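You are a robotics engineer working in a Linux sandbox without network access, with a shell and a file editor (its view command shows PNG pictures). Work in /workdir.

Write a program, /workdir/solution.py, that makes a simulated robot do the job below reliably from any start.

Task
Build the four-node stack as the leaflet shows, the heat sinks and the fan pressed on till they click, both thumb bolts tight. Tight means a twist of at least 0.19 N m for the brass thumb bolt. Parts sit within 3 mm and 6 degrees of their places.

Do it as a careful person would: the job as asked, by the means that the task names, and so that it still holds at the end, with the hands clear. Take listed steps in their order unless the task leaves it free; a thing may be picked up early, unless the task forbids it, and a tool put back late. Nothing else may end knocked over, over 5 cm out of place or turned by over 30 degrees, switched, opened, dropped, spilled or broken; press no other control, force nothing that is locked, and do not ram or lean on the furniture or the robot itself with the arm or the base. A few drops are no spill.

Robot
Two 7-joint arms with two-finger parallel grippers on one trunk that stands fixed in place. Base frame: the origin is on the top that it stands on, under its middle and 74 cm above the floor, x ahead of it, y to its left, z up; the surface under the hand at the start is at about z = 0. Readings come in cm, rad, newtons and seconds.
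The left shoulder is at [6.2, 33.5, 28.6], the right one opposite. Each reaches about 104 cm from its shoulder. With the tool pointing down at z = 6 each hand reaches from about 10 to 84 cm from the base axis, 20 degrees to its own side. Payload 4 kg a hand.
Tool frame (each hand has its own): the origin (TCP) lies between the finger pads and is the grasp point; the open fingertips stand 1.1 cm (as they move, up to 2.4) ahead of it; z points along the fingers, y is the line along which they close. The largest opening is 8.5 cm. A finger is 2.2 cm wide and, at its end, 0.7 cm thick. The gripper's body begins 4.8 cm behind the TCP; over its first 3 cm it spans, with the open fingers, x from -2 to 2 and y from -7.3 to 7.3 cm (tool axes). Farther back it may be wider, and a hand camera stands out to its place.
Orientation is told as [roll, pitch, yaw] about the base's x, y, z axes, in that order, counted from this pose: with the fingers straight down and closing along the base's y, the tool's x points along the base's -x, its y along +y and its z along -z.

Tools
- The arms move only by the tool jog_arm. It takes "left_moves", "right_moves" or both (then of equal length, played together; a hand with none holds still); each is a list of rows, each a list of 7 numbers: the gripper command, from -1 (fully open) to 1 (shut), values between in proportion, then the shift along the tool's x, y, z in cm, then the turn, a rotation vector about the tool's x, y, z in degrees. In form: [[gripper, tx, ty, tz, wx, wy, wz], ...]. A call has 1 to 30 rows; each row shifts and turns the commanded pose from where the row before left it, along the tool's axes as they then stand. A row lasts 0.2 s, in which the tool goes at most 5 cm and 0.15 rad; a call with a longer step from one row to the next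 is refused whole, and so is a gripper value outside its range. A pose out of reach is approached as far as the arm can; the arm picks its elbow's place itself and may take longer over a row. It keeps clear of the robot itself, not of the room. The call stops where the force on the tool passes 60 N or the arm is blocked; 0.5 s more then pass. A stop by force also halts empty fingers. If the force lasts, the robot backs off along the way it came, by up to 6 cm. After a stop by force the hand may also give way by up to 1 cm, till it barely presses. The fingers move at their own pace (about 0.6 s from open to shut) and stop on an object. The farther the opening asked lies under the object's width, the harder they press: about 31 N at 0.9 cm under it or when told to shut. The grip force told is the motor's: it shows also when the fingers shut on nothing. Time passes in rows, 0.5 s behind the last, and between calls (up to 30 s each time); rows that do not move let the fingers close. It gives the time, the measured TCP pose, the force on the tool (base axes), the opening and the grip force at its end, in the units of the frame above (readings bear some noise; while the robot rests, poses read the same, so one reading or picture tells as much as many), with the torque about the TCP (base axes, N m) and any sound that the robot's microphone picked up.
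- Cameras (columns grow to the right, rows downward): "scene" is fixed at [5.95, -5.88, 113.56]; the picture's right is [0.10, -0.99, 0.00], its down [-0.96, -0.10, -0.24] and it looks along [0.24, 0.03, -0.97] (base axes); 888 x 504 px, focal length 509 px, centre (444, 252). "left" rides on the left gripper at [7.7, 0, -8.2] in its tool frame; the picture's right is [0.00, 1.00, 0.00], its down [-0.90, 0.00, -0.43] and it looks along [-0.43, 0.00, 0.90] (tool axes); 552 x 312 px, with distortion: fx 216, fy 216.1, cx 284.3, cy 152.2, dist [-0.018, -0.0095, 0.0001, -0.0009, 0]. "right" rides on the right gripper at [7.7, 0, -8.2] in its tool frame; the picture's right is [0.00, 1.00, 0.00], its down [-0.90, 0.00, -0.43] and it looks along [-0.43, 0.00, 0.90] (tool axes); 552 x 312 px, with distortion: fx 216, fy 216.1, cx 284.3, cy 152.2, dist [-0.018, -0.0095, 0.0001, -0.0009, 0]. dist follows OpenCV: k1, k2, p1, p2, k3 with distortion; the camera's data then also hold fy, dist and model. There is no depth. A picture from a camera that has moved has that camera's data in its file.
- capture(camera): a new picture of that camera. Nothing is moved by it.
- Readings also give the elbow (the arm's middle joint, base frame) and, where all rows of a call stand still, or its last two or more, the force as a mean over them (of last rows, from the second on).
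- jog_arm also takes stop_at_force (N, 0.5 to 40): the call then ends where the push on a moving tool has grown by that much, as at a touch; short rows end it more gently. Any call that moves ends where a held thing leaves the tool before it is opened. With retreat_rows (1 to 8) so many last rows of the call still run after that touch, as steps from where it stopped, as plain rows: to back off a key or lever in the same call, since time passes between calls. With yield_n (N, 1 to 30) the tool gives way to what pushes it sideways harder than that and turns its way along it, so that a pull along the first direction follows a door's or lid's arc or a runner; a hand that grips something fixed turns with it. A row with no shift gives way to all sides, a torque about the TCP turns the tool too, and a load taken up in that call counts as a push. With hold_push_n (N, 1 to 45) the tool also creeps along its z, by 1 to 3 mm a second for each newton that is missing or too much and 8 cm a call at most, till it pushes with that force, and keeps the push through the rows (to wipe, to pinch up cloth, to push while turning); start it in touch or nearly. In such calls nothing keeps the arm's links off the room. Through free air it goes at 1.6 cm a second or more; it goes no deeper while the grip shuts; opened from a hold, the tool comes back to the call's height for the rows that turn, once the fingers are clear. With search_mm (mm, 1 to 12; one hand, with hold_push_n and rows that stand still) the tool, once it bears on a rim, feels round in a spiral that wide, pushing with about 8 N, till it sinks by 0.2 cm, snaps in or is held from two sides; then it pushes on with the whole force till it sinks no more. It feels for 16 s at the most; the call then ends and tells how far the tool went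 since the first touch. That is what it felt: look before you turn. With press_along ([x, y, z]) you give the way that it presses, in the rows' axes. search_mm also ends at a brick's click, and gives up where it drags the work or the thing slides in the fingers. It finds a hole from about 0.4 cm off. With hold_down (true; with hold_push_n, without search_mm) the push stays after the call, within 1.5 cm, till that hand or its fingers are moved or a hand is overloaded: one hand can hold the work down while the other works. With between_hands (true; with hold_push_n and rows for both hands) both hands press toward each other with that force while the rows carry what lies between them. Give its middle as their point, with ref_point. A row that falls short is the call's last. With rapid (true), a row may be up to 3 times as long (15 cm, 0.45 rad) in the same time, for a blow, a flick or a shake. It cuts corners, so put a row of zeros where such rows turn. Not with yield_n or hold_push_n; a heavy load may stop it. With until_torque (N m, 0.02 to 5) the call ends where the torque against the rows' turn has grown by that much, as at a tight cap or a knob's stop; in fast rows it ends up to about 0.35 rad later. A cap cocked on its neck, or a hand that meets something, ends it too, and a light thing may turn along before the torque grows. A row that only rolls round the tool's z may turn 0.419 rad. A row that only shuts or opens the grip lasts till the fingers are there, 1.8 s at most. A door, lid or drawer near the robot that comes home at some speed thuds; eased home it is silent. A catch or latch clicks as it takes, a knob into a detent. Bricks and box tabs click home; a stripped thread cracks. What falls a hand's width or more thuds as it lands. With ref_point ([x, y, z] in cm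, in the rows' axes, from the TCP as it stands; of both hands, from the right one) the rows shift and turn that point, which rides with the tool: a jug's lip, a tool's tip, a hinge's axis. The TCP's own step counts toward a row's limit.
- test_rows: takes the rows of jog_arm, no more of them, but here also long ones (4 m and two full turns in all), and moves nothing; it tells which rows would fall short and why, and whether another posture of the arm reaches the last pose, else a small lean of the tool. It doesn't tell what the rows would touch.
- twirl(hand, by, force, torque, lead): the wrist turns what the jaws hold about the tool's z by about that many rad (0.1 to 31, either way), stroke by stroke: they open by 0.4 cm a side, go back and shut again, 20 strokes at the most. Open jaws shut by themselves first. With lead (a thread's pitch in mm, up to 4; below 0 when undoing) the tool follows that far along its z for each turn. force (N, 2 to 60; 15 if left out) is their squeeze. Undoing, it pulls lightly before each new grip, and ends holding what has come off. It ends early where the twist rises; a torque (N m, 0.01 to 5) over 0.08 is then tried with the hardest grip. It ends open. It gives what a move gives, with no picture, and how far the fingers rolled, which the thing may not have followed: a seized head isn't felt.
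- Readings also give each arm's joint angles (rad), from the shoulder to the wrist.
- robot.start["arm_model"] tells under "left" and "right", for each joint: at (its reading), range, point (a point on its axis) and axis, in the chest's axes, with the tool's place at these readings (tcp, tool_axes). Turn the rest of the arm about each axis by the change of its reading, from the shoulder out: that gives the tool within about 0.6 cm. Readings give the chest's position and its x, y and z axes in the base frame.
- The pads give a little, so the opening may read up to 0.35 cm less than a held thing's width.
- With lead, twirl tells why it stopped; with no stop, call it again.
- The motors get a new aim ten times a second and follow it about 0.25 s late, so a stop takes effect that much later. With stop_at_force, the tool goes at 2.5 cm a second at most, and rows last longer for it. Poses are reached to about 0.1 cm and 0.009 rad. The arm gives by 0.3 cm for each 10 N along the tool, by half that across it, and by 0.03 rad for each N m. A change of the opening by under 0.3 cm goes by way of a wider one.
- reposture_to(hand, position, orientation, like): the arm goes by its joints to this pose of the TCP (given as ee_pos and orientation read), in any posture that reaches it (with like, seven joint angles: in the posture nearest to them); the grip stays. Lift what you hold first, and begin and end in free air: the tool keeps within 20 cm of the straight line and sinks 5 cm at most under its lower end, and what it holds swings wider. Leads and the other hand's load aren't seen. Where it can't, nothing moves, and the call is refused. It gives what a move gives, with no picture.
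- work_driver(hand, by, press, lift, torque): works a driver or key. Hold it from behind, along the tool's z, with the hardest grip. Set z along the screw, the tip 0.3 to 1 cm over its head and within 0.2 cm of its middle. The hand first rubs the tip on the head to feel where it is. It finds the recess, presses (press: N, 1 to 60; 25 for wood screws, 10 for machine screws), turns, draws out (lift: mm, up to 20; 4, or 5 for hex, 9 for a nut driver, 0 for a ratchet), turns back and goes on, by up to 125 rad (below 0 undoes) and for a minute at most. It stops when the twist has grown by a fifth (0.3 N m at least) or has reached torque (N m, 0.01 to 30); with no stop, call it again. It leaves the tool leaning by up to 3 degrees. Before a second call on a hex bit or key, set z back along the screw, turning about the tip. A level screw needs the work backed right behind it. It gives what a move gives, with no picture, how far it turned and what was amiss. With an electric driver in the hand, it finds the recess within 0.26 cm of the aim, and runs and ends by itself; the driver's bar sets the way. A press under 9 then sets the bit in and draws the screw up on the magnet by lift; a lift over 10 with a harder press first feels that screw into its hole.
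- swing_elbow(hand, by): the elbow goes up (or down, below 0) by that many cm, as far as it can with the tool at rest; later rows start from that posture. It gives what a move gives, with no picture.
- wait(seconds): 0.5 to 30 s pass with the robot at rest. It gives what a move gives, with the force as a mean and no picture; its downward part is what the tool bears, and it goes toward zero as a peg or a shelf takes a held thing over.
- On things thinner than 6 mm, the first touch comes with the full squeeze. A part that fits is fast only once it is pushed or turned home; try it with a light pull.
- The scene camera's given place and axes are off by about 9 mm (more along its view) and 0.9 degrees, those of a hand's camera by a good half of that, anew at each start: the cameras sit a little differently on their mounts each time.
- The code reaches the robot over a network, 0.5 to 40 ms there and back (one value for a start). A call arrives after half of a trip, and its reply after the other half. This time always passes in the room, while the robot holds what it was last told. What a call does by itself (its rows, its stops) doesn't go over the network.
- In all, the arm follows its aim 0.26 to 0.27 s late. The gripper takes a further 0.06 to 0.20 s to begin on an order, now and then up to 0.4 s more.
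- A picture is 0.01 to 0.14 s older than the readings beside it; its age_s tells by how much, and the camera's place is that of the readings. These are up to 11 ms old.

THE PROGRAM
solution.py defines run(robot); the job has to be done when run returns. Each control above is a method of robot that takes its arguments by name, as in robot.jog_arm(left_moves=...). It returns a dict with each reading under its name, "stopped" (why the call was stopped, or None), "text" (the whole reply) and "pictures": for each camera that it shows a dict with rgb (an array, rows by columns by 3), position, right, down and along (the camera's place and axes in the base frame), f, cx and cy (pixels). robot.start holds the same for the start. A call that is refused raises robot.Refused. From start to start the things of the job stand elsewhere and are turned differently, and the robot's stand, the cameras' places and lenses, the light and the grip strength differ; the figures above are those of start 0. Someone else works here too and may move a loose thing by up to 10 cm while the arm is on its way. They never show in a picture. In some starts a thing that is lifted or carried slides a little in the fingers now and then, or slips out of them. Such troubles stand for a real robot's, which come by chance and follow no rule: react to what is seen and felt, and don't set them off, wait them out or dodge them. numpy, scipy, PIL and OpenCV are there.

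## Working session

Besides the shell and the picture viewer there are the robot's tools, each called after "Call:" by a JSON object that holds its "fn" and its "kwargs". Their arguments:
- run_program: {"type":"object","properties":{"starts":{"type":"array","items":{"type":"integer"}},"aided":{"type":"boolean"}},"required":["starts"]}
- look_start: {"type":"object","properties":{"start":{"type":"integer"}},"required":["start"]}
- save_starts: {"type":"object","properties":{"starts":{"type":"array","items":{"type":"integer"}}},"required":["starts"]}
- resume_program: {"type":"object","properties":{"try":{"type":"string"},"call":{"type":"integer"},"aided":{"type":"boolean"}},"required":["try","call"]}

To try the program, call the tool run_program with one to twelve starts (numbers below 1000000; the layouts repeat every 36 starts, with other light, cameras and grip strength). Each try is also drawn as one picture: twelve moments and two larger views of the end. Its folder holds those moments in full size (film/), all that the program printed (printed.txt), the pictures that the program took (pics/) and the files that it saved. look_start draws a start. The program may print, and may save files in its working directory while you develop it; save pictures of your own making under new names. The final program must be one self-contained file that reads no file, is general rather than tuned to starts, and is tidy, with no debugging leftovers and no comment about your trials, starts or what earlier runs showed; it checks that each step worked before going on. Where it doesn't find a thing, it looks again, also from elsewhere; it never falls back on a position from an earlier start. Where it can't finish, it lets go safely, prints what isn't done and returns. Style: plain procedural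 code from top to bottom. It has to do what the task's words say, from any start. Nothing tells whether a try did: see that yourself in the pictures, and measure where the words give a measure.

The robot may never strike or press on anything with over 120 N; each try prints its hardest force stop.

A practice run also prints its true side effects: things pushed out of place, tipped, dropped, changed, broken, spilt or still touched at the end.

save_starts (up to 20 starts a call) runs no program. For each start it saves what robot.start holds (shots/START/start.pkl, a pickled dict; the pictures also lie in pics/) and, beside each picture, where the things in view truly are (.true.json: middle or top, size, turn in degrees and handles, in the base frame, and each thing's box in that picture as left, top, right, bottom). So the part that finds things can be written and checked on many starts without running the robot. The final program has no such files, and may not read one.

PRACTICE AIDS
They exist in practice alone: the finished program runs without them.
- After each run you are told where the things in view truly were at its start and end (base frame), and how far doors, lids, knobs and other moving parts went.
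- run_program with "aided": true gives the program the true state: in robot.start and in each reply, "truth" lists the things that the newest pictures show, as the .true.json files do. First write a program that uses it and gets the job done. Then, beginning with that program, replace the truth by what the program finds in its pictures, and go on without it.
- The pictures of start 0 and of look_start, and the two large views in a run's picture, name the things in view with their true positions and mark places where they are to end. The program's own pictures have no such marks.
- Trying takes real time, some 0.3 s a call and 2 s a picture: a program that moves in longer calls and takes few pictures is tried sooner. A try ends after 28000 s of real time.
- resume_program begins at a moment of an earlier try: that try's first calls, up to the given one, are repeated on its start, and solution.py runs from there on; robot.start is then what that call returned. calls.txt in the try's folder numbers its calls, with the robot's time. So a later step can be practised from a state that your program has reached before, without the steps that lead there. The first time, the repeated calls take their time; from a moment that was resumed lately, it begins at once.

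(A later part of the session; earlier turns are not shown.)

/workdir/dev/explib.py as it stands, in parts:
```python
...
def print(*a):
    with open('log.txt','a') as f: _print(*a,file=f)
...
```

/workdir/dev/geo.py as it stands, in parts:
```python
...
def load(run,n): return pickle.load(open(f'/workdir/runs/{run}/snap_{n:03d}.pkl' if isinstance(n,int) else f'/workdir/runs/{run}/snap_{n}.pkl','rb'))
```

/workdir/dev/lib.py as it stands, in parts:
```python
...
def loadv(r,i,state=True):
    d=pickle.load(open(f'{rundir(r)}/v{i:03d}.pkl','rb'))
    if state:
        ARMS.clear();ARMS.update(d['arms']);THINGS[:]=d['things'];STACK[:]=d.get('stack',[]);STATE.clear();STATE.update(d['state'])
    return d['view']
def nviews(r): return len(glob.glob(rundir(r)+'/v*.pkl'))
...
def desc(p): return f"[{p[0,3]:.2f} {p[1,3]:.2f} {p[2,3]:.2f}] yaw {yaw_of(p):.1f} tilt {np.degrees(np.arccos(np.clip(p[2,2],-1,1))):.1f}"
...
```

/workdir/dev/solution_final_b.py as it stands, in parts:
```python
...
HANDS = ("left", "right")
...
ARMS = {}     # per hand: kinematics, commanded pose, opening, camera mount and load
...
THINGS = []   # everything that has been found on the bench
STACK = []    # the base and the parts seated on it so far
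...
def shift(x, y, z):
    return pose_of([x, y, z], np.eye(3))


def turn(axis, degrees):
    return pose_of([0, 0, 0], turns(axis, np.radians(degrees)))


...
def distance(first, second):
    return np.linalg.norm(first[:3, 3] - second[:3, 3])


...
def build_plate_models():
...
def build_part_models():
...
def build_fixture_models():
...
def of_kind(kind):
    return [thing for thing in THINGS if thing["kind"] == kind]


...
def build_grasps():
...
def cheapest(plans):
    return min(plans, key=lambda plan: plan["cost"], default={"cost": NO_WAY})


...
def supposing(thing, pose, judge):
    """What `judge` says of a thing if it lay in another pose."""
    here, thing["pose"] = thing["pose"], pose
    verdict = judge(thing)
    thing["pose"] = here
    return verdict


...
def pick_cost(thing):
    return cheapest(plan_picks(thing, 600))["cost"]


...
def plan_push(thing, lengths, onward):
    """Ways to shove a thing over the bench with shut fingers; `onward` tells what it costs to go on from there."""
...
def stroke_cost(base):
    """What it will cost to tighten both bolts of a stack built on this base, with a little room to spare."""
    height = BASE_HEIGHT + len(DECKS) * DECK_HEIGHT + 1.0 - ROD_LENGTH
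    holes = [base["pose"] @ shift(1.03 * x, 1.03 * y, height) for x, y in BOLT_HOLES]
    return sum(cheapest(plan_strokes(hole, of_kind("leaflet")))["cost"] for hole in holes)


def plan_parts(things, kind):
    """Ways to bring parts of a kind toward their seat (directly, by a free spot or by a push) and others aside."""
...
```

View /workdir/viz/a.png

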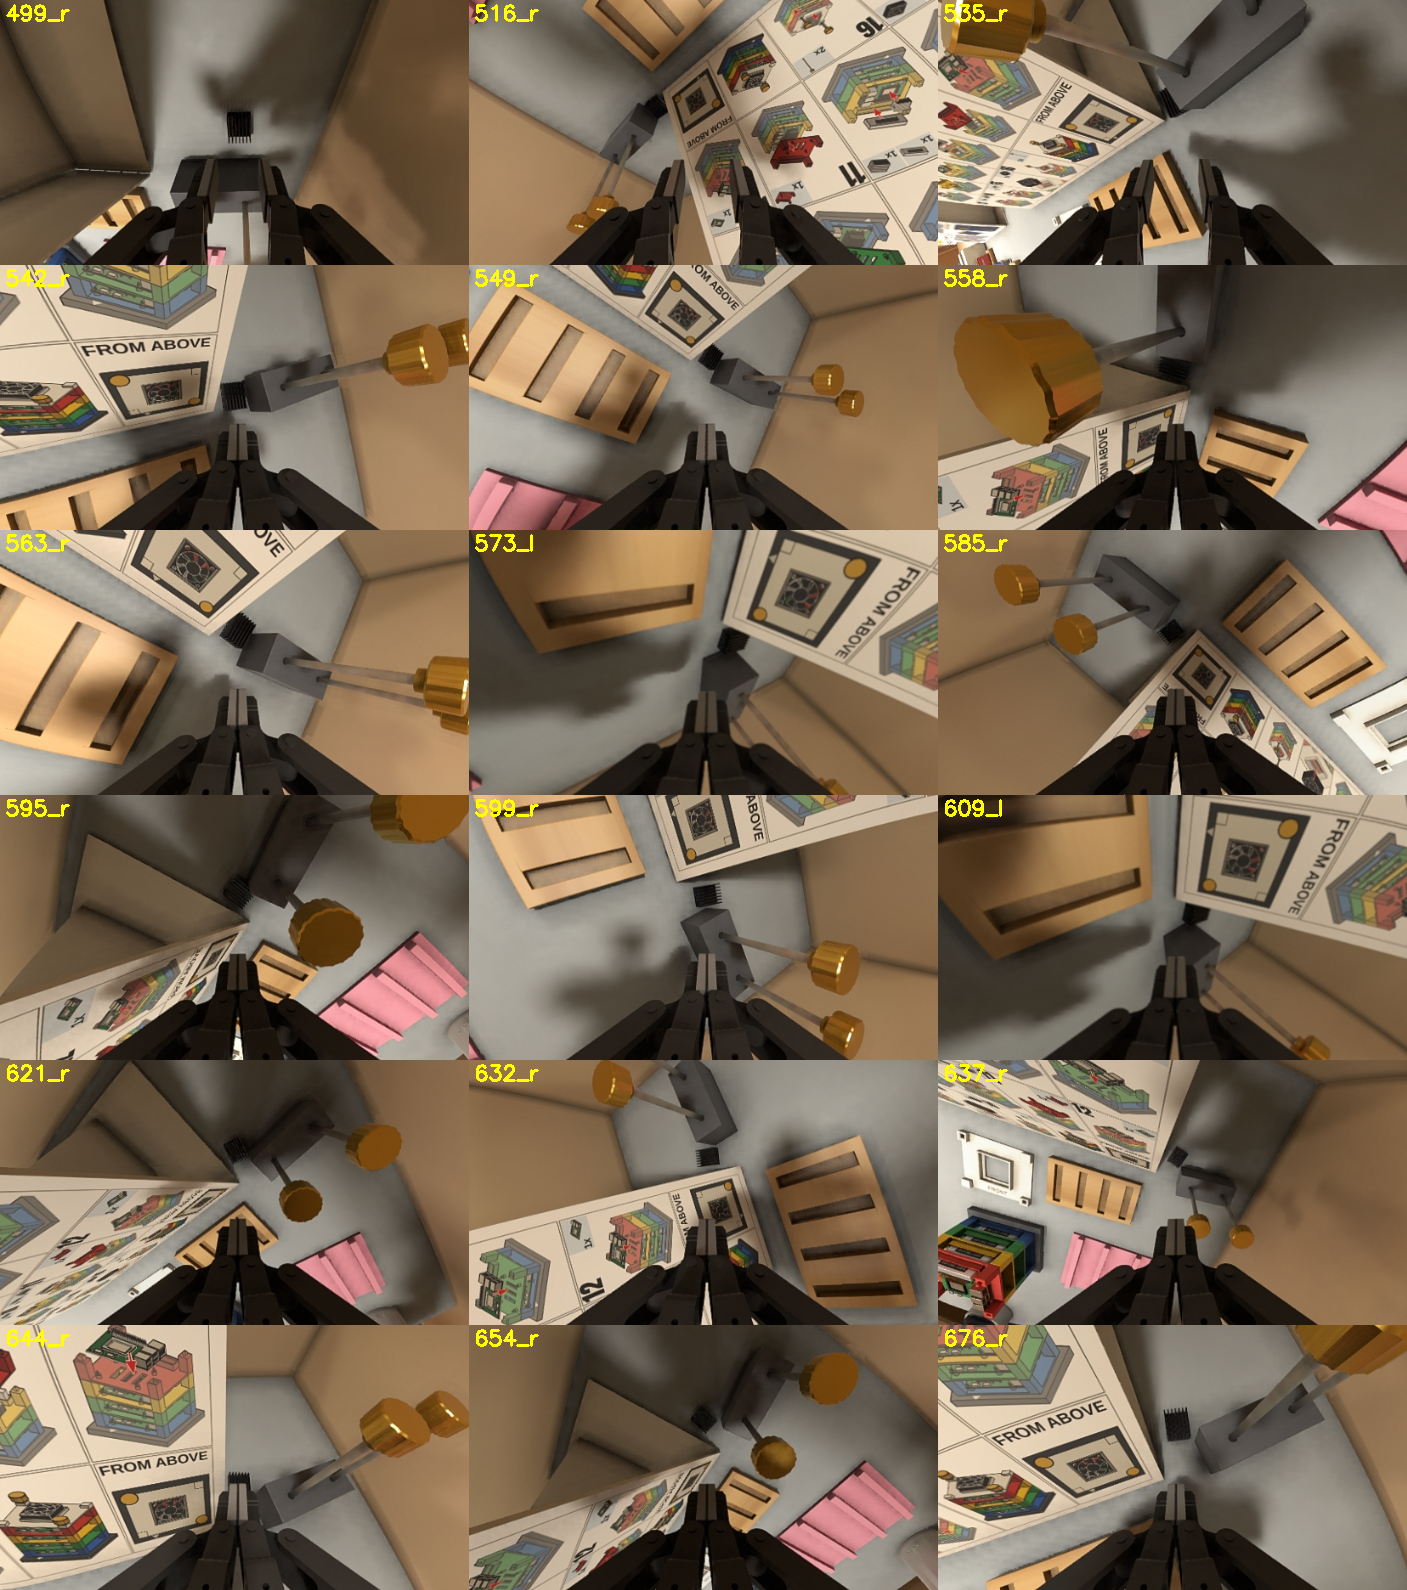

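```bash
cd /workdir && grep -n -i "leaflet" src/*.py; cat > dev/gap.py <<'E'
exec(open('/workdir/dev/lib.py').read()); build_plate_models();build_part_models();build_fixture_models();build_grasps()
n=nviews('30_281')
def case(a):
    x,y,yaw,bolts=a
    loadv('30_281',n-25)
    if not bolts: THINGS[:]=[t for t in THINGS if t['kind']!='bolt']
    s={'kind':'heat sink','pose':shift(x,y,0)@turn(2,yaw),'seated':False,'sure':True}
    THINGS.append(s)
    for h in HANDS: ARMS[h]['load']=None
    t=time.time();p=cheapest(plan_parts([s],'heat sink'))
    return f"{a} pick {pick_cost(s):.1f} {p.get('job')} {p.get('hand')} {p['cost']:.1f} {p.get('stroke','')} {desc(p['tool']) if 'tool' in p else ''} {time.time()-t:.0f}s"
from multiprocessing import Pool
with Pool(6) as P:
    for r in P.imap(case,[(x,-32.4,yaw,b) for x in (55.7,57.7) for b in (1,0) for yaw in (0,15,-20)]): print(r,flush=True)
E
nproc; OMP_NUM_THREADS=1 OPENBLAS_NUM_THREADS=1 python dev/gap.py
```

```text
src/20_models.py:177:    add_model("leaflet", block(0.1, 0, 0.2, 42, 0, 30, "print"), 360)
src/30_arm.py:170:                      thing_solids([thing for thing in THINGS if "leaflet" in thing["kind"]])])
src/40_camera.py:48:    """1 where the picture shows the bench and not the gripper, an arm or a leaflet."""
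src/40_camera.py:60:            if "leaflet" in thing["kind"]:
src/55_search.py:169:def find_leaflets(views):
src/55_search.py:170:    """Two leaflets lean side by side in front of the back wall: finds them by their print and their white margins."""
src/55_search.py:171:    along, half = STATE["side wall"] + np.arange(0, 140, 0.25), int(MODELS["leaflet"]["hull"][0, 13] / 0.25)
src/55_search.py:182:        pose = ranked("leaflet", tries, views, thing_solids([]))[0][1]
src/55_search.py:183:        THINGS.append({"kind": "leaflet", "pose": pose, "seated": False})
src/55_search.py:184:        THINGS[-1]["score"] = _s; LOG("found leaflet", np.array(_s), DESC(THINGS[-1]["pose"]))  #DEV
src/55_search.py:194:    """Finds the leaflets, the fixtures and all parts in the pictures of a survey."""
src/55_search.py:196:    find_leaflets(views)
src/55_search.py:200:    calibrate_by_parts([thing for thing in THINGS if thing["kind"] != "leaflet"], views)
src/55_search.py:282:    for thing in [top_plate() for _ in STACK[:1]] + standing(*STACK, *of_kind("leaflet"), *of_kind("clutter")):
src/60_plan.py:139:    """The solids of the leaflets and of the stack's plates that stand over a thing."""
src/60_plan.py:141:    higher = of_kind("leaflet") + [one for one in STACK if one["pose"][2, 3] > middle(kind, pose)[2]]
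src/60_plan.py:353:    return sum(cheapest(plan_strokes(hole, of_kind("leaflet")))["cost"] for hole in holes)
2
(55.7, -32.4, 0, 1) pick 30.0 push left 13.5 [ 2.45 -0.89  0.  ] [51.24 -31.06 2.83] yaw 164.1 tilt 151.1 86s
(55.7, -32.4, 15, 1) pick 30.0 push left 15.3 [ 2.61 -0.46  0.  ] [50.87 -31.38 2.85] yaw -10.0 tilt 143.7 80s
(55.7, -32.4, -20, 1) pick 30.0 push right 13.0 [ 1.73 -0.63  0.  ] [51.94 -31.35 2.84] yaw -14.4 tilt 148.2 86s
(55.7, -32.4, 0, 0) pick 30.0 push left 13.6 [ 2.91 -1.06  0.  ] [50.63 -30.89 2.81] yaw -20.0 tilt 147.1 82s
(55.7, -32.4, 15, 0) pick 30.0 push left 15.4 [ 2.25 -0.4   0.  ] [51.18 -31.46 2.83] yaw -10.0 tilt 142.8 72s
(55.7, -32.4, -20, 0) pick 30.0 push left 12.9 [ 2.01 -0.73  0.  ] [51.53 -31.21 2.82] yaw -15.7 tilt 144.2 79s
(57.7, -32.4, 0, 1) pick 30.0 None None 30.0   40s
(57.7, -32.4, 15, 1) pick 30.0 None None 30.0   38s
(57.7, -32.4, -20, 1) pick 30.0 push left 18.4 [2.3  0.41 0.  ] [52.67 -32.57 2.56] yaw -7.6 tilt 127.1 40s
(57.7, -32.4, 0, 0) pick 30.0 None None 30.0   35s
(57.7, -32.4, 15, 0) pick 30.0 None None 30.0   33s
(57.7, -32.4, -20, 0) pick 30.0 push right 37.7 [-0.93  1.61  0.  ] [59.71 -35.42 2.77] yaw 121.7 tilt 164.0 34s
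```

```bash
cd /workdir && sed -n 535,700p runs/036_start389/calls.txt | cut -c1-200
```

```text
535 1116.7 s capture
536 1120.9 s reposture_to
537 1121.9 s wait
538 1121.9 s capture
539 1129.5 s reposture_to
540 1130.4 s reposture_to
541 1131.4 s wait
542 1131.4 s capture
543 1137.7 s reposture_to
544 1141.3 s reposture_to
545 1142.3 s wait
546 1142.3 s capture
547 1160.1 s jog_arm
548 1164.2 s reposture_to
549 1168.9 s reposture_to
550 1172.3 s reposture_to
551 1174.0 s reposture_to
552 1175.6 s reposture_to
553 1177.5 s reposture_to
554 1178.5 s wait
555 1178.5 s capture
556 1181.1 s jog_arm
557 1182.8 s jog_arm
558 1183.7 s jog_arm
559 1186.3 s jog_arm
560 1187.4 s reposture_to
561 1189.8 s reposture_to
562 1191.6 s reposture_to
563 1194.9 s reposture_to
564 1200.0 s reposture_to
565 1201.0 s reposture_to
566 1202.0 s wait
567 1202.0 s capture
568 1206.6 s reposture_to
569 1207.8 s reposture_to
570 1208.8 s wait
571 1208.8 s capture
572 1210.3 s reposture_to
573 1213.5 s reposture_to
574 1214.5 s wait
575 1214.5 s capture
576 1222.4 s reposture_to
577 1223.4 s wait
578 1223.4 s capture
579 1231.5 s reposture_to
580 1233.2 s reposture_to
581 1234.2 s wait
582 1234.2 s capture
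583 1249.2 s jog_arm
584 1254.7 s reposture_to
585 1257.5 s reposture_to
586 1260.3 s reposture_to
587 1261.6 s reposture_to
588 1262.6 s wait
589 1262.6 s capture
590 1265.4 s jog_arm
591 1266.9 s jog_arm
592 1267.8 s jog_arm
593 1270.3 s jog_arm
594 1272.9 s reposture_to
595 1276.0 s reposture_to
596 1279.3 s reposture_to
597 1282.4 s reposture_to
598 1283.4 s wait
599 1283.4 s capture
600 1289.1 s reposture_to
601 1290.1 s wait
602 1290.1 s capture
603 1295.0 s reposture_to
604 1297.0 s reposture_to
605 1298.0 s wait
606 1298.0 s capture
607 1303.8 s reposture_to
608 1304.8 s wait
609 1304.8 s capture
610 1308.6 s reposture_to
611 1309.6 s wait
612 1309.6 s capture
613 1316.5 s reposture_to
614 1317.5 s wait
615 1317.5 s capture
616 1326.2 s reposture_to
617 1328.7 s reposture_to
618 1331.4 s reposture_to
619 1332.4 s wait
620 1332.4 s capture
621 1335.1 s reposture_to
622 1337.7 s reposture_to
623 1340.0 s reposture_to
624 1341.0 s wait
625 1341.0 s capture
626 1359.1 s jog_arm
627 1362.4 s reposture_to
628 1368.4 s reposture_to
629 1374.3 s reposture_to
630 1375.3 s wait
631 1375.3 s capture
632 1378.3 s jog_arm
633 1379.3 s jog_arm
634 1382.4 s jog_arm
635 1384.4 s reposture_to
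636 1386.4 s reposture_to
637 1388.3 s reposture_to
638 1389.9 s reposture_to
639 1392.0 s jog_arm
640 1395.2 s jog_arm
641 1396.1 s jog_arm
642 1398.6 s jog_arm
643 1401.0 s reposture_to
644 1402.0 s wait
645 1402.0 s capture
646 1406.1 s reposture_to
647 1407.1 s wait
648 1407.1 s capture
649 1414.6 s reposture_to
650 1415.6 s wait
651 1415.7 s capture
652 1419.1 s reposture_to
653 1420.1 s wait
654 1420.1 s capture
655 1422.3 s reposture_to
656 1425.2 s reposture_to
657 1426.2 s wait
658 1426.2 s capture
659 1430.0 s reposture_to
660 1431.0 s wait
661 1431.0 s capture
662 1454.0 s jog_arm
663 1456.4 s reposture_to
664 1459.0 s reposture_to
665 1460.0 s wait
666 1460.0 s capture
667 1463.1 s jog_arm
668 1464.0 s jog_arm
669 1466.2 s jog_arm
670 1467.4 s jog_arm
671 1470.0 s jog_arm
672 1472.7 s reposture_to
673 1475.2 s reposture_to
674 1478.0 s reposture_to
675 1479.0 s wait
676 1479.0 s capture
677 1483.2 s reposture_to
678 1484.2 s wait
679 1484.2 s capture
680 1488.3 s reposture_to
681 1489.3 s wait
682 1489.3 s capture
683 1503.4 s jog_arm
684 1506.7 s reposture_to
685 1509.3 s reposture_to
686 1511.9 s reposture_to
687 1512.9 s wait
688 1512.9 s capture
689 1516.2 s jog_arm
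690 1517.4 s jog_arm
691 1520.5 s jog_arm
692 1523.3 s reposture_to
693 1525.7 s reposture_to
694 1527.4 s reposture_to
695 1530.2 s jog_arm
696 1533.6 s jog_arm
697 1534.5 s jog_arm
698 1537.0 s jog_arm
699 1539.2 s reposture_to
700 1540.2 s wait
```

```bash
cd /workdir && sed -n 185,404p src/55_search.py; grep -h -i "holder" shots/29/pics/000_scene.true.json | head; python - <<'E'
import json
for t in json.load(open('/workdir/shots/29/pics/000_scene.true.json'))['things']: print(t['name'],t['centre'])
E
grep -l -i holder shots/*/pics/*.true.json | wc -l; cat shots/*/pics/*.true.json | grep -o '"name": "[^"]*"' | sort | uniq -c
```

```text
    for view in views:
        del view["open"]


def bench_evidence(views, height=2.8):
    return evidence(views, [-4, STATE["side wall"], 0], [STATE["back wall"], STATE["side wall"] + 100, height])


def take_stock(views):
    """Finds the leaflets, the fixtures and all parts in the pictures of a survey."""
    back, side = STATE["back wall"], STATE["side wall"]
    find_leaflets(views)
    field = bench_evidence(views, 4.4)
    for kind in (*DECKS, "roof", "fan", "base"):
        discover(kind, 1, views, field)
    calibrate_by_parts([thing for thing in THINGS if thing["kind"] != "leaflet"], views)
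    for kind, number in (("mat", 1), ("rack", 1), ("board", 4)):
        discover(kind, number, views, field)
    mark_clutter(field)
    discover("bolt", 2, views, evidence(views, [20, side, 13.8], [back, side + 40, 15.0]))
    field["maps"] = field["maps"][..., :int(78 / CELL[1])]
    for kind, number in (("holder", 1), ("heat sink", 4), ("drive", 4)):
        field["maps"][:, :, footprints(field, THINGS, 0.3)] = 0
        discover(kind, number, views, field)


def first_survey():
    """Surveys the bench from high up and well away from its back, where tall things may stand."""
    views = [make_view(hand, STATE["robot"].start["pictures"][hand]) for hand in HANDS]
    find_walls(views)
    side, STATE["back wall"] = STATE["side wall"], 68
    MODELS["unseen"] = {"hull": solids_of([[44, side, 0, 80, side + 130, 16], [57, side + 19, 0, 80, side + 130, 27]])}
    THINGS.append({"kind": "unseen", "pose": np.eye(4)})
    views += survey(bench_spots())
    THINGS.clear()
    for hand in HANDS:
        calibrate_by_features(hand, views)
    find_walls(views)
    take_stock(views)


def look_around(point, count, ranges=(24, 30, 37), unlike=(), facing=(0, 0, 1)):
    """Pictures of a point from several sides, by the arm that is at work if it stands well to it."""
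    reaches = np.array([np.linalg.norm(point[:2] - ARMS[hand]["points"][0, :2]) for hand in HANDS])
    awkwardness = abs(reaches - np.clip(reaches, 16, 62)) + [3 * parked(hand) for hand in HANDS]
    views = []
    for _ in range(count):
        views += filter(None, [look_at(HANDS[awkwardness.argmin()], point, ranges, [*unlike, *views], 0.5, facing)])
    return views


def forget(thing):
    THINGS[:] = [one for one in THINGS if one is not thing]


def shift_thing(thing, pose):
    """Gives a thing a new pose; if it is part of the stack, the whole stack follows it."""
    change = pose @ inverse(thing["pose"])
    for one in STACK if thing["seated"] else [thing]:
        one["pose"] = change @ one["pose"]


def support_factor(kind, pose, solids):
    """1 for a pose in which a thing lies flat or is propped up by others, less for one that it can't keep."""
    own, centre = MODELS[kind]["solids"], shift(*middle(kind, pose))
    gap, height = [clearance(placed(own, pose), under)[0] for under in (solids, bench_solids())]
    falls = RANDOM.normal([0, 0, -0.4, 0, 0, 0], [0.15, 0.15, 0, 0.12, 0.12, 0.12], (60, 6))
    lower = [centre @ nudge(fall) @ inverse(centre) @ pose for fall in falls]
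    held_up = clearance(placed(own, lower), np.vstack([solids, bench_solids()]), 0.1).max() < 0
    flat = abs(pose[2, :3]).max() > (0.998 if kind in SMALL_PARTS else 0.99)
    return (height > -0.25) * (1 if held_up and (gap < 0.3 or flat) else 0.55)


def search(kind, views, spot, reach, guesses=(), steep=False):
    """Scores and poses, the best first, of a part that may lie any way up within `reach` of a spot."""
    first, last = np.array([[-4, STATE["side wall"]], [STATE["back wall"], STATE["side wall"] + 99]])
    low, high = np.clip(spot[:2] - reach, first, last - 5), np.clip(spot[:2] + reach, first + 5, last)
    bottom, top = (13.8, 15.0) if kind == "bolt" else (0, 4.4)
    field, screens = evidence(views, [*low, bottom], [*high, top]), thing_solids(standing(), "solids")
    if kind in SMALL_PARTS:
        field["maps"][:, :, footprints(field, standing(), 0.3)] = 0
    tries = [(pose, spread) for pose in guesses for spread in (RESTING, LOOSE)]
    for way in {False, steep}:
        tries += fallen_tries(kind, views, [*low, 0], [*high, 3.6], screens, way)
    if STACK and np.linalg.norm(spot[:2] - STACK[0]["pose"][:2, 3]) < reach + 6:
        plate = top_plate()["pose"][:3, 3]
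        tries += fallen_tries(kind, views, plate - [10, 10, 0], plate + [10, 10, 3.6], screens)
        if [kind] == ORDER[len(STACK) - 1:len(STACK)]:
            tries += [(seat_pose(kind), RESTING)] + [(seat_pose(kind) @ shift(0, 0, z), LOOSE) for z in (0.3, 0.6, 0.9)]
    found = findings(kind, views, field)
    found += [(score * support_factor(kind, pose, screens), pose)
              for score, pose in ranked(kind, tries, views, screens) if score > 0.05]
    return sorted((entry for entry in found if has_room(kind, entry[1])), key=lambda entry: -entry[0])


def refresh(views, spot, reach):
    """Follows the known things near a spot that the pictures show to have been shifted or turned."""
    for thing in [top_plate() for _ in STACK[:1]] + standing(*STACK, *of_kind("leaflet"), *of_kind("clutter")):
        kind, before = thing["kind"], thing["pose"]
        hull = placed(MODELS[kind]["hull"], before)[0, -1]
        showing = nearest_views(views, hull[:3], 6)
        if len(showing) < 3 or np.linalg.norm(hull[:2] - spot[:2]) > reach:
            continue
        forget(thing)
        screens = thing_solids(standing(*STACK * thing["seated"]), "solids")
        score, pose = ranked(kind, [(before, RESTING)], showing, screens)[0]
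        if score < (0.08 if kind in SMALL_PARTS else 1.3 * sure_score(kind)):
            wide, top = 10 + np.linalg.norm(hull[12:15]), hull[2] + extents(hull)[2]
            field = evidence(showing, [*hull[:2] - wide, max(top - 3.4, 0)], [*hull[:2] + wide, top + 0.3])
            poses = proposals(kind, field, [shift(*-hull[:2], 0) @ before], range(-80, 81, 4), 4, screens[:0])
            for better, moved in ranked(kind, [(one, RESTING) for one in poses], showing, screens)[:1]:
                score, pose = (better, moved) if better > 1.3 * score else (score, pose)
        THINGS.append(thing)
        needed = (0.9 if kind in SMALL_PARTS else 0.6) * sure_score(kind)
        if score > needed and not same_pose(kind, pose, before, 0.25, 3):
            LOG("NOTE moved", kind, round(score, 2), DESC(before), DESC(pose))  #DEV
            shift_thing(thing, pose)


def look_under(pose):
    """Searches the place from which a thing was lifted for small parts that are still missing."""
    missing = [kind for kind in SMALL_PARTS if sum(thing["sure"] for thing in of_kind(kind)) < ORDER.count(kind)]
    views = look_around(pose[:3, 3], 3 * bool(missing))
    for kind in missing:
        found = [entry for entry in search(kind, views, pose[:3, 3], 8) if entry[0] > 0.85 * sure_score(kind)]
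        accept(kind, len(of_kind(kind)) + 2, found, trusted=False)


def fin_signs(pose, views, screens):
    """Above zero if a heat sink's top shows the stripes of its fins, below zero if it is seen to be smooth."""
    points, across, stripes = apply(pose, SINK_TOP), SINK_TOP[0, :, 1], []
    window = np.hanning(len(across)) / np.hanning(len(across)).sum()
    for view in views:
        pixels, ahead = project(view, points), (camera_pose(view)[:3, 3] - points[0, 0]) @ pose[:3, 2] > 0
        if ahead and np.linalg.norm(pixels[0, 0] - pixels[0, -1]) > 14 and in_sight(view, points[7], screens).all():
            brightness = sample(view["rgb"].astype(np.float32), pixels).mean(axis=(0, 2))
            stripes.append(abs(window * (brightness - window @ brightness) @ np.exp(2j * np.pi * across / FIN_PITCH)))
    LOG("fins", np.array(stripes))  #DEV
    return max(stripes, default=0.35) - 0.35


def label_signs(pose, views, screens):
    """Above zero if the two dark gaps between the words of a drive's label lie as they do when it stands upright."""
    x, line = DRIVE_SIDE[:, 0], abs(DRIVE_SIDE[:, 2] - 1.1) < 0.25
    pattern = line * sum(side * np.exp(-((x + side * gap) / 0.13) ** 2) for gap in (-0.47, 0.83) for side in (-1, 1))
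    sides = drive_sides(pose, views, screens)
    return sum(weight * (values @ pattern) for values, seen, weight in sides if seen[line].all()) / 600


def hub_signs(pose, views, screens):
    """Above zero if a fan's top shows the bright label amid its blades, below zero if it is seen to have none."""
    points = apply(pose, [[r * np.cos(a), r * np.sin(a), 2.02] for r in (0.7, 1.6) for a in spaced(0, 2 * np.pi, 0.4)])
    rings = [sample(view["rgb"], project(view, points)[None]).reshape(2, -1).mean(axis=1) + 8 for view in views
             if (camera_pose(view)[:3, 3] - points[0]) @ pose[:3, 2] > 0 and in_sight(view, points, screens).all()]
    return max((np.log(label / blades) for label, blades in rings), default=0.7) - 0.7


def right_way_up(kind, pose):
    """A heat sink, a drive or a fan has the same outline upside down: gives the pose that close pictures bear out."""
    signs = {"heat sink": fin_signs, "drive": label_signs, "fan": hub_signs}[kind]
    normal = pose[:3, 1 if kind == "drive" else 2]
    views, screens = [], thing_solids(standing(), "solids")
    for facing in (normal, -normal):
        views += look_around(middle(kind, pose), 1, (17, 20, 24, 30), views, facing if facing[2] > -0.6 else -facing)
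    closer = fit(kind, pose, views, screens, RESTING / 3, rounds=(6, 1))[0]
    flip = shift(0, 0, 2 * MODELS[kind]["hull"][0, 2]) @ turn(1, 180)
    LOG("way up", kind, signs(closer, views, screens), signs(closer @ flip, views, screens))  #DEV
    return pose @ flip if signs(closer @ flip, views, screens) > signs(closer, views, screens) + 0.15 else pose


def spot_of(kind, pose):
    """Where to look for a thing that was let go of in this pose; for a bolt so high that the hand stays above it."""
    x, y, z = middle(kind, pose)
    floor = top_plate()["pose"][2, 3] if STACK and np.linalg.norm([x, y] - STACK[0]["pose"][:2, 3]) < 8 else 0
    return np.array([x, y, np.clip(z, 11, floor + 11) if kind == "bolt" else min(z, floor + 1.5)])


def find_again(thing):
    """Searches around a thing's last pose, then farther out, then by the best find; tells whether it was found."""
    forget(thing)
    kind, guesses, views = thing["kind"], [thing["pose"]], []
    for guess, reach, ranges, steep in ((0, 13, (24, 30, 37), False), (0, 27, (34, 40, 28), True),
                                        (-1, 8, (20, 24, 30, 37), True)):
        spot = spot_of(kind, guesses[guess])
        views += look_around(spot, 3, ranges)
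        refresh(views, spot, reach + 5)
        score, pose = (search(kind, views, spot, reach, guesses, steep) + [(0, guesses[0])])[0]
        LOG("found again", kind, reach, round(score, 2), DESC(pose), middle(kind, pose))  #DEV
        guesses.append(pose)
        if thing["sure"] and same_pose(kind, pose, guesses[0], 0.7, 10):
            score *= 1.7
        if score > sure_score(kind) and np.linalg.norm(spot_of(kind, pose) - spot) < 11:
            break
    if score < 0.7 * sure_score(kind):
        return False
    thing["tumbled"] |= pose[2, 2] < 0.8
    thing.update(pose=right_way_up(kind, pose) if kind in BLOCKS and thing["tumbled"] else pose, sure=True, score=score)
    THINGS.append(thing)
    return True


def find_stack():
    spot = top_plate()["pose"][:3, 3]
    refresh(look_around(spot, 3), spot, 20)


def search_bench(kind):
    """Surveys the whole bench anew and, if a thing of a kind may be missing, looks closely at the best finds."""
    views, centre, tried = survey(bench_spots(5.0)), np.array([35, STATE["side wall"] + 45, 0]), []
    refresh(views, centre, 60)
    certain = [one for one in of_kind(kind)
               if one["seated"] or not one["tumbled"] or one["score"] > 1.2 * sure_score(kind)]
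    if len(certain) >= max(ORDER.count(kind), 1):
        return
    for score, pose in search(kind, views, centre, 45):
        if score > 0.07 and len(tried) < 3 and not alike(tried, pose, 5, 180).any():
            tried.append(pose)
            LOG("NOTE candidate", kind, round(score, 2), DESC(pose))  #DEV
            if find_again({"kind": kind, "pose": pose, "seated": False, "sure": False, "tumbled": True}):
                return
stack base [28.7, -6.0, 1.0]
blue deck [45.2, 27.1, 1.7]
node board [28.3, -43.1, 2.3]
silver drive [15.5, -10.7, 1.1]
green deck [27.1, 10.0, 1.7]
node board [19.0, -37.3, 2.8]
silver drive [44.7, -12.9, 1.1]
yellow deck [17.6, 26.2, 1.7]
node board [32.3, -18.8, 1.9]
silver drive [46.2, -23.5, 1.6]
red deck [40.9, 10.3, 1.7]
node board [44.7, -30.5, 2.1]
silver drive [44.5, -41.3, 1.1]
white roof [44.7, -4.5, 0.6]
black heat sink [38.0, -45.3, 0.7]
black heat sink [61.1, -40.9, 0.7]
0
    222 "name": "black heat sink"
    108 "name": "blue deck"
    108 "name": "green deck"
    426 "name": "node board"
    108 "name": "red deck"
    432 "name": "silver drive"
    108 "name": "stack base"
    108 "name": "white roof"
    108 "name": "yellow deck"
```

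```bash
cd /workdir && grep -H "NOTE moved \(holder\|rack\|mat\)" runs/*/log.txt | cut -c1-220 | head -20; sed -n 95,168p src/55_search.py; cat dev/trace.py dev/build.sh dev/audit.py
```

```text
runs/025_start78/log.txt:[752 1522s r1865 c221] NOTE moved rack 0.54 [47.82 -20.19 0.00] yaw -0.4 tilt 0.0 [46.70 -17.40 0.00] yaw 5.5 tilt 0.0
runs/025_start78/log.txt:[752 1522s r1865 c221] NOTE moved holder 0.54 [54.59 -36.02 0.00] yaw 91.3 tilt 0.0 [54.05 -29.02 0.00] yaw 106.5 tilt 0.0
        poses = proposals(kind, field, flat, yaws_of(kind), count, screens)
        if kind in ("base", "roof"):
            poses += [pose @ turn(2, yaw) for pose in poses for yaw in (90, 180, 270)]
        if kind == "drive":
            poses += [pose @ shift(0, y, 0) for pose in poses for y in (-0.9, 0.9)]
            poses += proposals(kind, field, [laid(kind, turn(0, 90))], yaws_of(kind), 6, screens)
            poses += [rack["pose"] @ shift(0, y, 0.5) for rack in of_kind("rack") for y in RACK_SLOTS]
        tries = [(pose, RESTING) for pose in poses]
    return ranked(kind, tries, views, screens)


def sure_score(kind):
    """From this score on, a fit is taken for the thing itself and not for something that resembles it."""
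    return {"fan": 0.3, "heat sink": 0.27, "board": 0.17, "bolt": 0.17}.get(kind, 0.21)


def has_room(kind, pose):
    """Whether a thing could lie in this pose beside all those that are known."""
    known = of_kind(kind)
    if any(distance(pose, one["pose"]) < 1 for one in known) or overlaps(kind, pose, thing_solids(known), 0.3):
        return False
    if kind in ORDER and pose[1, 3] > STATE["side wall"] + 92:
        return False
    if kind in SMALL_PARTS and STACK:   # the stack's dark gaps look like heat sinks, and its rims like drives
        x, y, z = apply(inverse(STACK[0]["pose"]), middle(kind, pose))
        beyond, along = max(abs(x) - 7, abs(y) - 6.4), abs(pose[:3, 0] @ STACK[0]["pose"][:3, :2]).max() > 0.998
        if z < top_plate()["pose"][2, 3] and (along and beyond < 0.8 if kind == "drive" else beyond < 0.3):
            return False
    if kind == "holder" or (kind == "bolt" and pose[2, 2] > 0.9):
        return True
    depth = {"drive": 0.2, "heat sink": 0.35, "board": 0.35, "bolt": 0.4}.get(kind, 0.68)
    return not overlaps(kind, pose, thing_solids(standing(), "solids"), depth)


def accept(kind, number, found, trusted=True):
    """Adds the best findings of a kind to the known things, until there are `number` of them."""
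    for score, pose in sorted(found, key=lambda entry: -entry[0]):
        if score > 0.08 and has_room(kind, pose): LOG("found" if len(of_kind(kind)) < number else "  spare", kind, round(score, 2), DESC(pose))  #DEV
        if len(of_kind(kind)) < number and score > max(sure_score(kind) - 0.12, 0.09) and has_room(kind, pose):
            THINGS.append({"kind": kind, "pose": pose, "seated": False, "sure": trusted and score > sure_score(kind),
                           "tumbled": not trusted or pose[2, 2] < 0.8, "score": score})


def discover(kind, number, views, field):
    accept(kind, number, findings(kind, views, field))


def mark_clutter(field):
    """Whatever is coloured and not a known thing belongs to another job and is kept clear of."""
    kinds = [BEARINGS + PAINTS.index(paint) for paint in ("blue", "green", "red", "wood", "brass")]
    odd = (field["maps"][kinds, 2].sum(axis=0) > 170) & ~footprints(field, THINGS, 1.0)
    rows, columns = np.array(odd.shape) // 12
    share = odd[:rows * 12, :columns * 12].reshape(rows, 12, columns, 12).mean(axis=(1, 3))
    for i, j in np.argwhere(share > 0.2):
        x, y, _ = field["low"] + CELL * [12 * i + 5.5, 12 * j + 5.5, 0]
        if STATE["side wall"] + 65 < y < STATE["side wall"] + 100 and 5 < x < STATE["back wall"] - 20:
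            THINGS.append({"kind": "clutter", "pose": shift(x, y, 0), "seated": False})


def paper_signs(views, plane, along):
    """For each place along a sloping plane: how clearly white paper begins there, ends there, and is printed on."""
    points = apply(plane, np.stack(np.meshgrid(0, along, np.arange(1, 22, 0.4), indexing="ij"), axis=-1)[0])
    sums, weights = 0, 25
    for view in views:
        pixels = project(view, points)
        white = np.log(sample(view["rgb"].min(axis=2), pixels) + 10.0)
        seen = cv2.erode(sample(open_pixels(view), pixels, cv2.INTER_NEAREST), np.ones((21, 1)), borderValue=0)
        around = cv2.dilate(white, np.ones((15, 1)))
        signs = [np.roll(white, -2 * way, axis=0) - np.roll(around, 9 * way, axis=0) for way in (1, -1)]
        sums = sums + (seen * np.clip(signs + [around - white], -0.1, 0.25)).sum(axis=2)
        weights = weights + seen.sum(axis=1)
    return sums / weights




# ---- development tracing
import pickle as _pk, time as _tm, traceback as _tb
_CAP=globals().get('_CAP',3200); _T0=_tm.time(); _N={'calls':0,'view':0}
def LOG(*a):
    with open('log.txt','a') as f:
        with np.printoptions(precision=2,suppress=True,linewidth=250): print(f"[{_N['calls']} {STATE.get('reply',{}).get('time_s',0):.0f}s r{_tm.time()-_T0:.0f} c{_tm.process_time():.0f}]",*a,file=f)
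class _Spy:
    def __init__(s,r): s.r=r; s.start=r.start; s.Refused=r.Refused
    def __getattr__(s,n):
        def f(**k):
            if STATE['reply']['time_s']>_CAP: raise SystemError('time cap')
            try: r=getattr(s.r,n)(**k)
            except s.Refused as e: LOG('REFUSED',n,str(e)[:200],k.get('position'),k.get('like')); raise
            _N['calls']+=1
            if n not in('capture','wait','test_rows'):
                h=k.get('hand') or ('left' if 'left_moves' in k else 'right')
                ex=[l[:230] for l in r['text'].split('\n') if not l.startswith(('left_','right_','time_s','chest','left joints','right joints'))]
                ex=['TOUCH' if 'as much as was asked' in e else e for e in ex]
                dq=f" dq={abs(np.array(k['like'])-r[h+'_joint angles']).max():.2f}" if 'like' in k else ''
                LOG('  .',n[:5],h[0],np.array(r[h+'_ee_pos']),np.degrees(r[h+'_orientation']).round(1),'F',np.array(r[h+'_ft_force']),'o',r[h+'_opening'],dq,{a:b for a,b in k.items() if a not in('hand','position','orientation','like','left_moves','right_moves')} or '',*ex)
            if n=='capture' and r.get('truth'): _N['truth']=r['truth']; _truth(r,k['camera'])
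            return r
        return f
_NAMES={'stack base':'base','node board':'board','silver drive':'drive','white roof':'roof','black heat sink':'heat sink','brass thumb bolt':'bolt','black fan':'fan'}
_said=set()
def _truth(r,h):
    l=ARMS[h]['load']
    if l: l['pose']=tool_pose(h)@l['in hand']
    for t in r['truth']:
        k=_NAMES.get(t['name'],t['name']); c=[u for u in THINGS if u['kind']==k]
        if not c: continue
        mid=lambda u: apply(u['pose'],[0,0,KNOB_TOP/2]) if k=='bolt' else middle(k,u['pose'])
        u=min(c,key=lambda u:np.linalg.norm(mid(u)-t['centre'])); d=t['centre']-mid(u)
        if u is l and np.linalg.norm(d)<3: LOG('TRUE load',k,'off(tool mm)',d@tool_pose(h)[:3,:3]*10,'tilt',t['tilt'],round(np.degrees(np.arccos(min(u['pose'][2,2],1)))))
        elif np.linalg.norm(d)>.35 and (k,*t['centre']) not in _said: _said.add((k,*t['centre'])); LOG('TRUE differs',k,t['centre'],t['yaw'],t['tilt'],'by',d)
_mv=make_view
def make_view(hand,picture):
    v=_mv(hand,picture); v['id']=_N['view']; _N['view']+=1
    _pk.dump({'view':v,'stack':STACK,'arms':ARMS,'things':THINGS,'state':{k:(x if k!='reply' else {a:b for a,b in x.items() if a!='pictures'}) for k,x in STATE.items() if k not in('robot','views')},'calls':_N['calls'],'truth':_N.get('truth')},open(f"v{v['id']:03d}.pkl",'wb'))
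    LOG('  view',v['id'],hand); return v
_run=run
def run(robot):
    try: _run(_Spy(robot))
    except SystemError as e: LOG('STOP',e)
    except Exception: LOG('CRASH',_tb.format_exc()); raise
    finally: LOG('END')
def DESC(p): return f"[{p[0,3]:.2f} {p[1,3]:.2f} {p[2,3]:.2f}] yaw {np.degrees(np.arctan2(p[1,0],p[0,0])):.1f} tilt {np.degrees(np.arccos(np.clip(p[2,2],-1,1))):.1f}"
cd /workdir; cat src/*.py $* dev/trace.py > solution.py; python -m pyflakes solution.py 2>/dev/null; python -c "compile(open('/workdir/solution.py').read(),'s','exec')"; date
import glob,re,sys
for d in sorted(glob.glob(f'/workdir/runs/{int(sys.argv[1]):03d}_*')):
    L=open(d+'/log.txt').read()
    fin=[]
    for seg in L.split('TIGHTEN')[1:]:
        s=re.findall(r'stroke (\d+) (\w+) (\w+) \[.*?\] (\S+) (\S+)',seg); k=re.findall(r'knob .*',seg)
        fin.append(' '.join(f"{a}{'F' if b=='True' else ''}{'r' if c=='True' else ''}:{t}" for a,b,c,t,f in s[-3:])+f' g{s[-1][4]}' if s else 'none')
    print(d[-3:],'snap',L.count('heard: snap'),'miss',L.count('MISS'),'slip',L.count('left the tool'),'thud',L.count('thud'),'slid',L.count('SLID'),'det',L.count(' detour '),'push',L.count(' push '),'surv',L.count('NOTE survey'),'ref',L.count('REFUSED'),'|',' | '.join(fin))
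```

```bash
cd /workdir && cat dev/room.py; cat dev/sub.py; grep -H "ROOM" runs/03[0-2]*/log.txt | grep -v "ROOM [0-9]\.[0-9]* 0.0$" | cut -c1-200
```

```text
exec(open('/workdir/dev/lib.py').read()); build_plate_models();build_part_models();build_fixture_models();build_grasps()
v=loadv('31_322',18); first=STACK[0]['pose'].copy()
STACK[0]=of_kind('base')[0]
print(desc(first))
print('grid of stroke cost by dx (rows), dy (cols) -1..5')
for dx in np.arange(0,5.1,.5):
    print(dx,[int(supposing(STACK[0],shift(dx,dy,0)@first,stroke_cost)) for dy in np.arange(-1,5.1,.5)])
for i in (18,21):
    v=loadv('31_322',i); STACK[0]=of_kind('base')[0]
    if i==21: STACK[0]['pose']=shift(24.23,-21.93,0)@turn(2,75)
    t=time.time()
    P=sorted(plan_push(STACK[0],(1,2,3,4),lambda b: stroke_cost(b)+8*max(distance(b['pose'],first)-3.8,0)),key=lambda p:p['cost'])
    seen=set()
    for p in P:
        k=(round(np.degrees(np.arctan2(p['stroke'][1],p['stroke'][0]))),p['length'])
        if k in seen: continue
        seen.add(k); print(k,p['hand'],round(p['cost'],1))
        if len(seen)>7: break
    print(time.time()-t)
def sub(f,a,b):
    f='/workdir/src/'+[x for x in __import__('os').listdir('/workdir/src') if f in x][0]
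    s=open(f).read(); assert s.count(a)==1,(f,a,s.count(a)); open(f,'w').write(s.replace(a,b))
def put(f,name,text):
    """replace top-level function `name` by text"""
    import re
    f='/workdir/src/'+[x for x in __import__('os').listdir('/workdir/src') if f in x][0]
    s=open(f).read(); m=re.search(r'^def '+name+r'\(.*?(?=\n\n\n|\Z)',s,re.S|re.M); assert m,name
    new=s[:m.start()]+text.strip('\n')+s[m.end():] if text.strip() else s[:m.start()].rstrip('\n')+s[m.end():]
    open(f,'w').write(new.rstrip('\n')+'\n')
runs/030_start254/log.txt:[66 127s r363 c54] ROOM 5.272936663656758 30 None
runs/030_start257/log.txt:[54 71s r304 c42] ROOM 4.0 30 None
runs/030_start259/log.txt:[75 147s r476 c89] ROOM 4.0 30 None
runs/030_start262/log.txt:[53 72s r421 c73] ROOM 32.0 10.070954994421292 [0.   2.33 0.  ]
runs/030_start262/log.txt:[71 136s r450 c74] ROOM 5.348644299848739 30 None
runs/030_start278/log.txt:[55 74s r312 c46] ROOM 4.0 30 None
runs/030_start279/log.txt:[95 213s r524 c98] ROOM 4.0 30 None
runs/030_start280/log.txt:[55 72s r312 c43] ROOM 4.030478334127851 30 None
runs/030_start281/log.txt:[56 76s r309 c43] ROOM 4.0 30 None
runs/030_start282/log.txt:[57 78s r301 c43] ROOM 4.0 30 None
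runs/030_start284/log.txt:[55 73s r312 c42] ROOM 4.0 30 None
runs/030_start285/log.txt:[64 124s r345 c47] ROOM 4.375504724576554 30 None
runs/030_start287/log.txt:[65 123s r367 c52] ROOM 4.0 30 None
runs/031_start289/log.txt:[55 78s r261 c43] ROOM 4.0 30 None
runs/031_start291/log.txt:[69 134s r313 c53] ROOM 4.0 30 None
runs/031_start294/log.txt:[76 162s r353 c68] ROOM 4.0 30 None
runs/031_start296/log.txt:[64 120s r343 c63] ROOM 4.0 30 None
runs/031_start300/log.txt:[120 295s r525 c131] ROOM 4.641485027869187 30 None
runs/031_start303/log.txt:[65 125s r331 c60] ROOM 4.401907686014082 30 None
runs/031_start307/log.txt:[55 75s r258 c42] ROOM 5.520586539541917 30 None
runs/031_start309/log.txt:[54 67s r255 c42] ROOM 6.809350995840377 30 None
runs/031_start311/log.txt:[110 253s r469 c103] ROOM 4.0 30 None
runs/031_start313/log.txt:[54 74s r239 c42] ROOM 4.0 30 None
runs/031_start319/log.txt:[55 74s r232 c44] ROOM 4.0 30 None
runs/031_start322/log.txt:[56 72s r317 c63] ROOM 32.0 16.225613091476884 [5.45 0.96 0.  ]
runs/031_start322/log.txt:[74 138s r392 c81] ROOM 32.0 12.150780648596015 [1.42 3.91 0.  ]
runs/031_start322/log.txt:[91 188s r439 c82] ROOM 7.202793998995572 30 None
runs/032_start334/log.txt:[54 73s r258 c41] ROOM 32.0 0.0
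runs/032_start334/log.txt:[54 73s r352 c81] ROOM 9.998773971775444 [4.15 0.   0.  ]
runs/032_start334/log.txt:[71 137s r413 c81] ROOM 5.049024040217164 2.4758582166816527
runs/032_start358/log.txt:[55 70s r270 c40] ROOM 32.0 0.0
runs/032_start358/log.txt:[55 70s r361 c71] ROOM 19.311497023661374 [4.59 2.65 0.  ]
runs/032_start358/log.txt:[71 128s r411 c72] ROOM 32.0 0.0
runs/032_start358/log.txt:[71 128s r441 c100] ROOM 19.32010403269173 [4.68 2.7  0.  ]
runs/032_start358/log.txt:[93 201s r505 c101] ROOM 32.0 1.4204428598412329
runs/032_start358/log.txt:[93 201s r537 c128] ROOM 16.185995816950317 [ 4.03 -0.71  0.  ]
runs/032_start358/log.txt:[111 258s r580 c129] ROOM 32.0 3.8662956052410653
runs/032_start358/log.txt:[111 258s r600 c148] ROOM 14.9102041209228 [0.71 1.94 0.  ]
runs/032_start394/log.txt:[67 120s r330 c52] ROOM 32.0 0.0
runs/032_start394/log.txt:[67 120s r382 c80] ROOM 18.386568784022003 [4.63 2.68 0.  ]
runs/032_start394/log.txt:[87 191s r448 c81] ROOM 32.0 2.015856628345458
runs/032_start394/log.txt:[87 191s r467 c100] ROOM 18.175986706164974 [ 3.41 -0.6   0.  ]
runs/032_start394/log.txt:[106 247s r516 c101] ROOM 32.0 2.817021246231205
runs/032_start394/log.txt:[106 247s r541 c122] ROOM 15.34920107625631 [1.35 2.34 0.  ]
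runs/032_start394/log.txt:[124 303s r581 c122] ROOM 10.811443366784154 3.442977366153015
```

```bash
cd /workdir && cat > dev/room2.py <<'E'
exec(open('/workdir/dev/lib.py').read()); build_plate_models();build_part_models();build_fixture_models();build_grasps()
v=loadv('31_322',18); first=STACK[0]['pose'].copy()
STACK[0]=of_kind('base')[0]
print(desc(first), ARMS['right']['points'][0])
if sys.argv[1]=='g':
  for dx in np.arange(0,5.1,.5):
    print(dx,[int(supposing(STACK[0],shift(dx,dy,0)@first,stroke_cost)) for dy in np.arange(-1,5.1,.5)])
else:
    P=sorted(plan_push(STACK[0],(1.5,2.25,3,4),lambda b: stroke_cost(b)+8*max(distance(b['pose'],first)-4.2,0)),key=lambda p:p['cost'])
    seen=set()
    for p in P:
        k=(round(np.degrees(np.arctan2(p['stroke'][1],p['stroke'][0]))),p['length'])
        if k in seen: continue
        seen.add(k); print(k,p['hand'],round(p['cost'],1),np.linalg.norm(p['stroke']),desc(p['tool']))
        if len(seen)>7: break
E
export OMP_NUM_THREADS=1 OPENBLAS_NUM_THREADS=1; python dev/room2.py g > /tmp/g.txt & python dev/room2.py p; wait; cat /tmp/g.txt; sed -n 50,125p runs/036_start430/calls.txt | tr '\n' ';'
```

```text
[21.03 -22.05 -0.00] yaw 70.3 tilt 0.0 [  6.01 -33.    15.75]
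(30, 4) left 19.0 5.508138769551356 [11.12 -25.96 2.79] yaw -154.4 tilt 134.7
(40, 4) left 19.9 5.226605426929582 [14.49 -28.73 2.90] yaw 40.0 tilt 153.5
(30, 2.25) left 23.5 3.6336912365261997 [11.59 -26.44 2.90] yaw 31.8 tilt 145.6
(30, 1.5) left 23.6 2.962028281553069 [11.27 -26.24 2.89] yaw 39.3 tilt 143.6
(30, 3) left 24.1 4.404347455982064 [11.16 -25.71 2.79] yaw -150.2 tilt 133.4
(40, 3) left 24.8 4.580891005606176 [14.19 -28.71 2.82] yaw 40.0 tilt 153.6
(40, 2.25) left 24.8 3.8061329343046952 [14.18 -28.62 2.85] yaw 40.0 tilt 152.4
(40, 1.5) left 25.0 2.6027331845508517 [14.69 -28.85 2.91] yaw 40.0 tilt 150.7
[21.03 -22.05 -0.00] yaw 70.3 tilt 0.0 [  6.01 -33.    15.75]
0.0 [32, 32, 32, 32, 32, 32, 32, 32, 32, 32, 32, 32, 32]
0.5 [32, 32, 32, 32, 32, 32, 32, 32, 32, 32, 32, 32, 8]
1.0 [32, 32, 32, 32, 32, 32, 32, 32, 32, 32, 32, 10, 8]
1.5 [32, 32, 32, 32, 32, 32, 32, 32, 32, 32, 10, 10, 8]
2.0 [32, 32, 32, 32, 32, 32, 32, 32, 32, 32, 8, 8, 7]
2.5 [32, 32, 32, 32, 32, 32, 32, 32, 10, 8, 7, 7, 5]
3.0 [32, 32, 32, 32, 32, 32, 32, 10, 10, 8, 7, 7, 5]
3.5 [32, 32, 32, 32, 32, 32, 8, 8, 7, 7, 5, 5, 5]
4.0 [32, 32, 32, 32, 10, 7, 7, 7, 5, 4, 4, 4, 4]
4.5 [32, 32, 8, 7, 7, 7, 7, 7, 5, 4, 4, 4, 4]
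5.0 [8, 8, 7, 7, 6, 6, 6, 6, 5, 4, 4, 4, 4]
50 75.3 s wait;51 75.4 s capture;52 77.8 s reposture_to;53 78.8 s wait;54 78.8 s capture;55 111.2 s reposture_to;56 112.2 s wait;57 112.2 s capture;58 116.1 s reposture_to;59 117.1 s wait;60 117.2 s capture;61 123.6 s reposture_to;62 124.7 s wait;63 124.7 s capture;64 156.1 s jog_arm;65 166.8 s reposture_to;66 167.9 s wait;67 167.9 s capture;68 170.7 s jog_arm;69 174.3 s jog_arm;70 175.2 s jog_arm;71 177.8 s jog_arm;72 180.9 s reposture_to;73 181.9 s wait;74 181.9 s capture;75 186.8 s reposture_to;76 187.9 s wait;77 187.9 s capture;78 190.0 s reposture_to;79 195.6 s reposture_to;80 196.7 s wait;81 196.7 s capture;82 214.7 s jog_arm;83 216.7 s reposture_to;84 226.3 s reposture_to;85 227.3 s wait;86 227.4 s capture;87 230.2 s jog_arm;88 232.2 s jog_arm;89 233.1 s jog_arm;90 235.7 s jog_arm;91 237.2 s reposture_to;92 238.2 s wait;93 238.3 s capture;94 243.2 s reposture_to;95 244.3 s wait;96 244.3 s capture;97 246.7 s reposture_to;98 252.9 s reposture_to;99 253.9 s wait;100 253.9 s capture;101 280.4 s jog_arm;102 291.3 s reposture_to;103 293.9 s reposture_to;104 294.9 s wait;105 294.9 s capture;106 297.8 s jog_arm;107 299.5 s jog_arm;108 300.5 s jog_arm;109 303.0 s jog_arm;110 304.7 s reposture_to;111 305.7 s wait;112 305.7 s capture;113 310.7 s reposture_to;114 311.7 s wait;115 311.8 s capture;116 314.1 s reposture_to;117 320.3 s reposture_to;118 321.4 s wait;119 321.4 s capture;120 347.4 s jog_arm;121 359.6 s reposture_to;122 361.1 s reposture_to;123 362.2 s wait;124 362.2 s capture;125 365.1 s jog_arm;
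```

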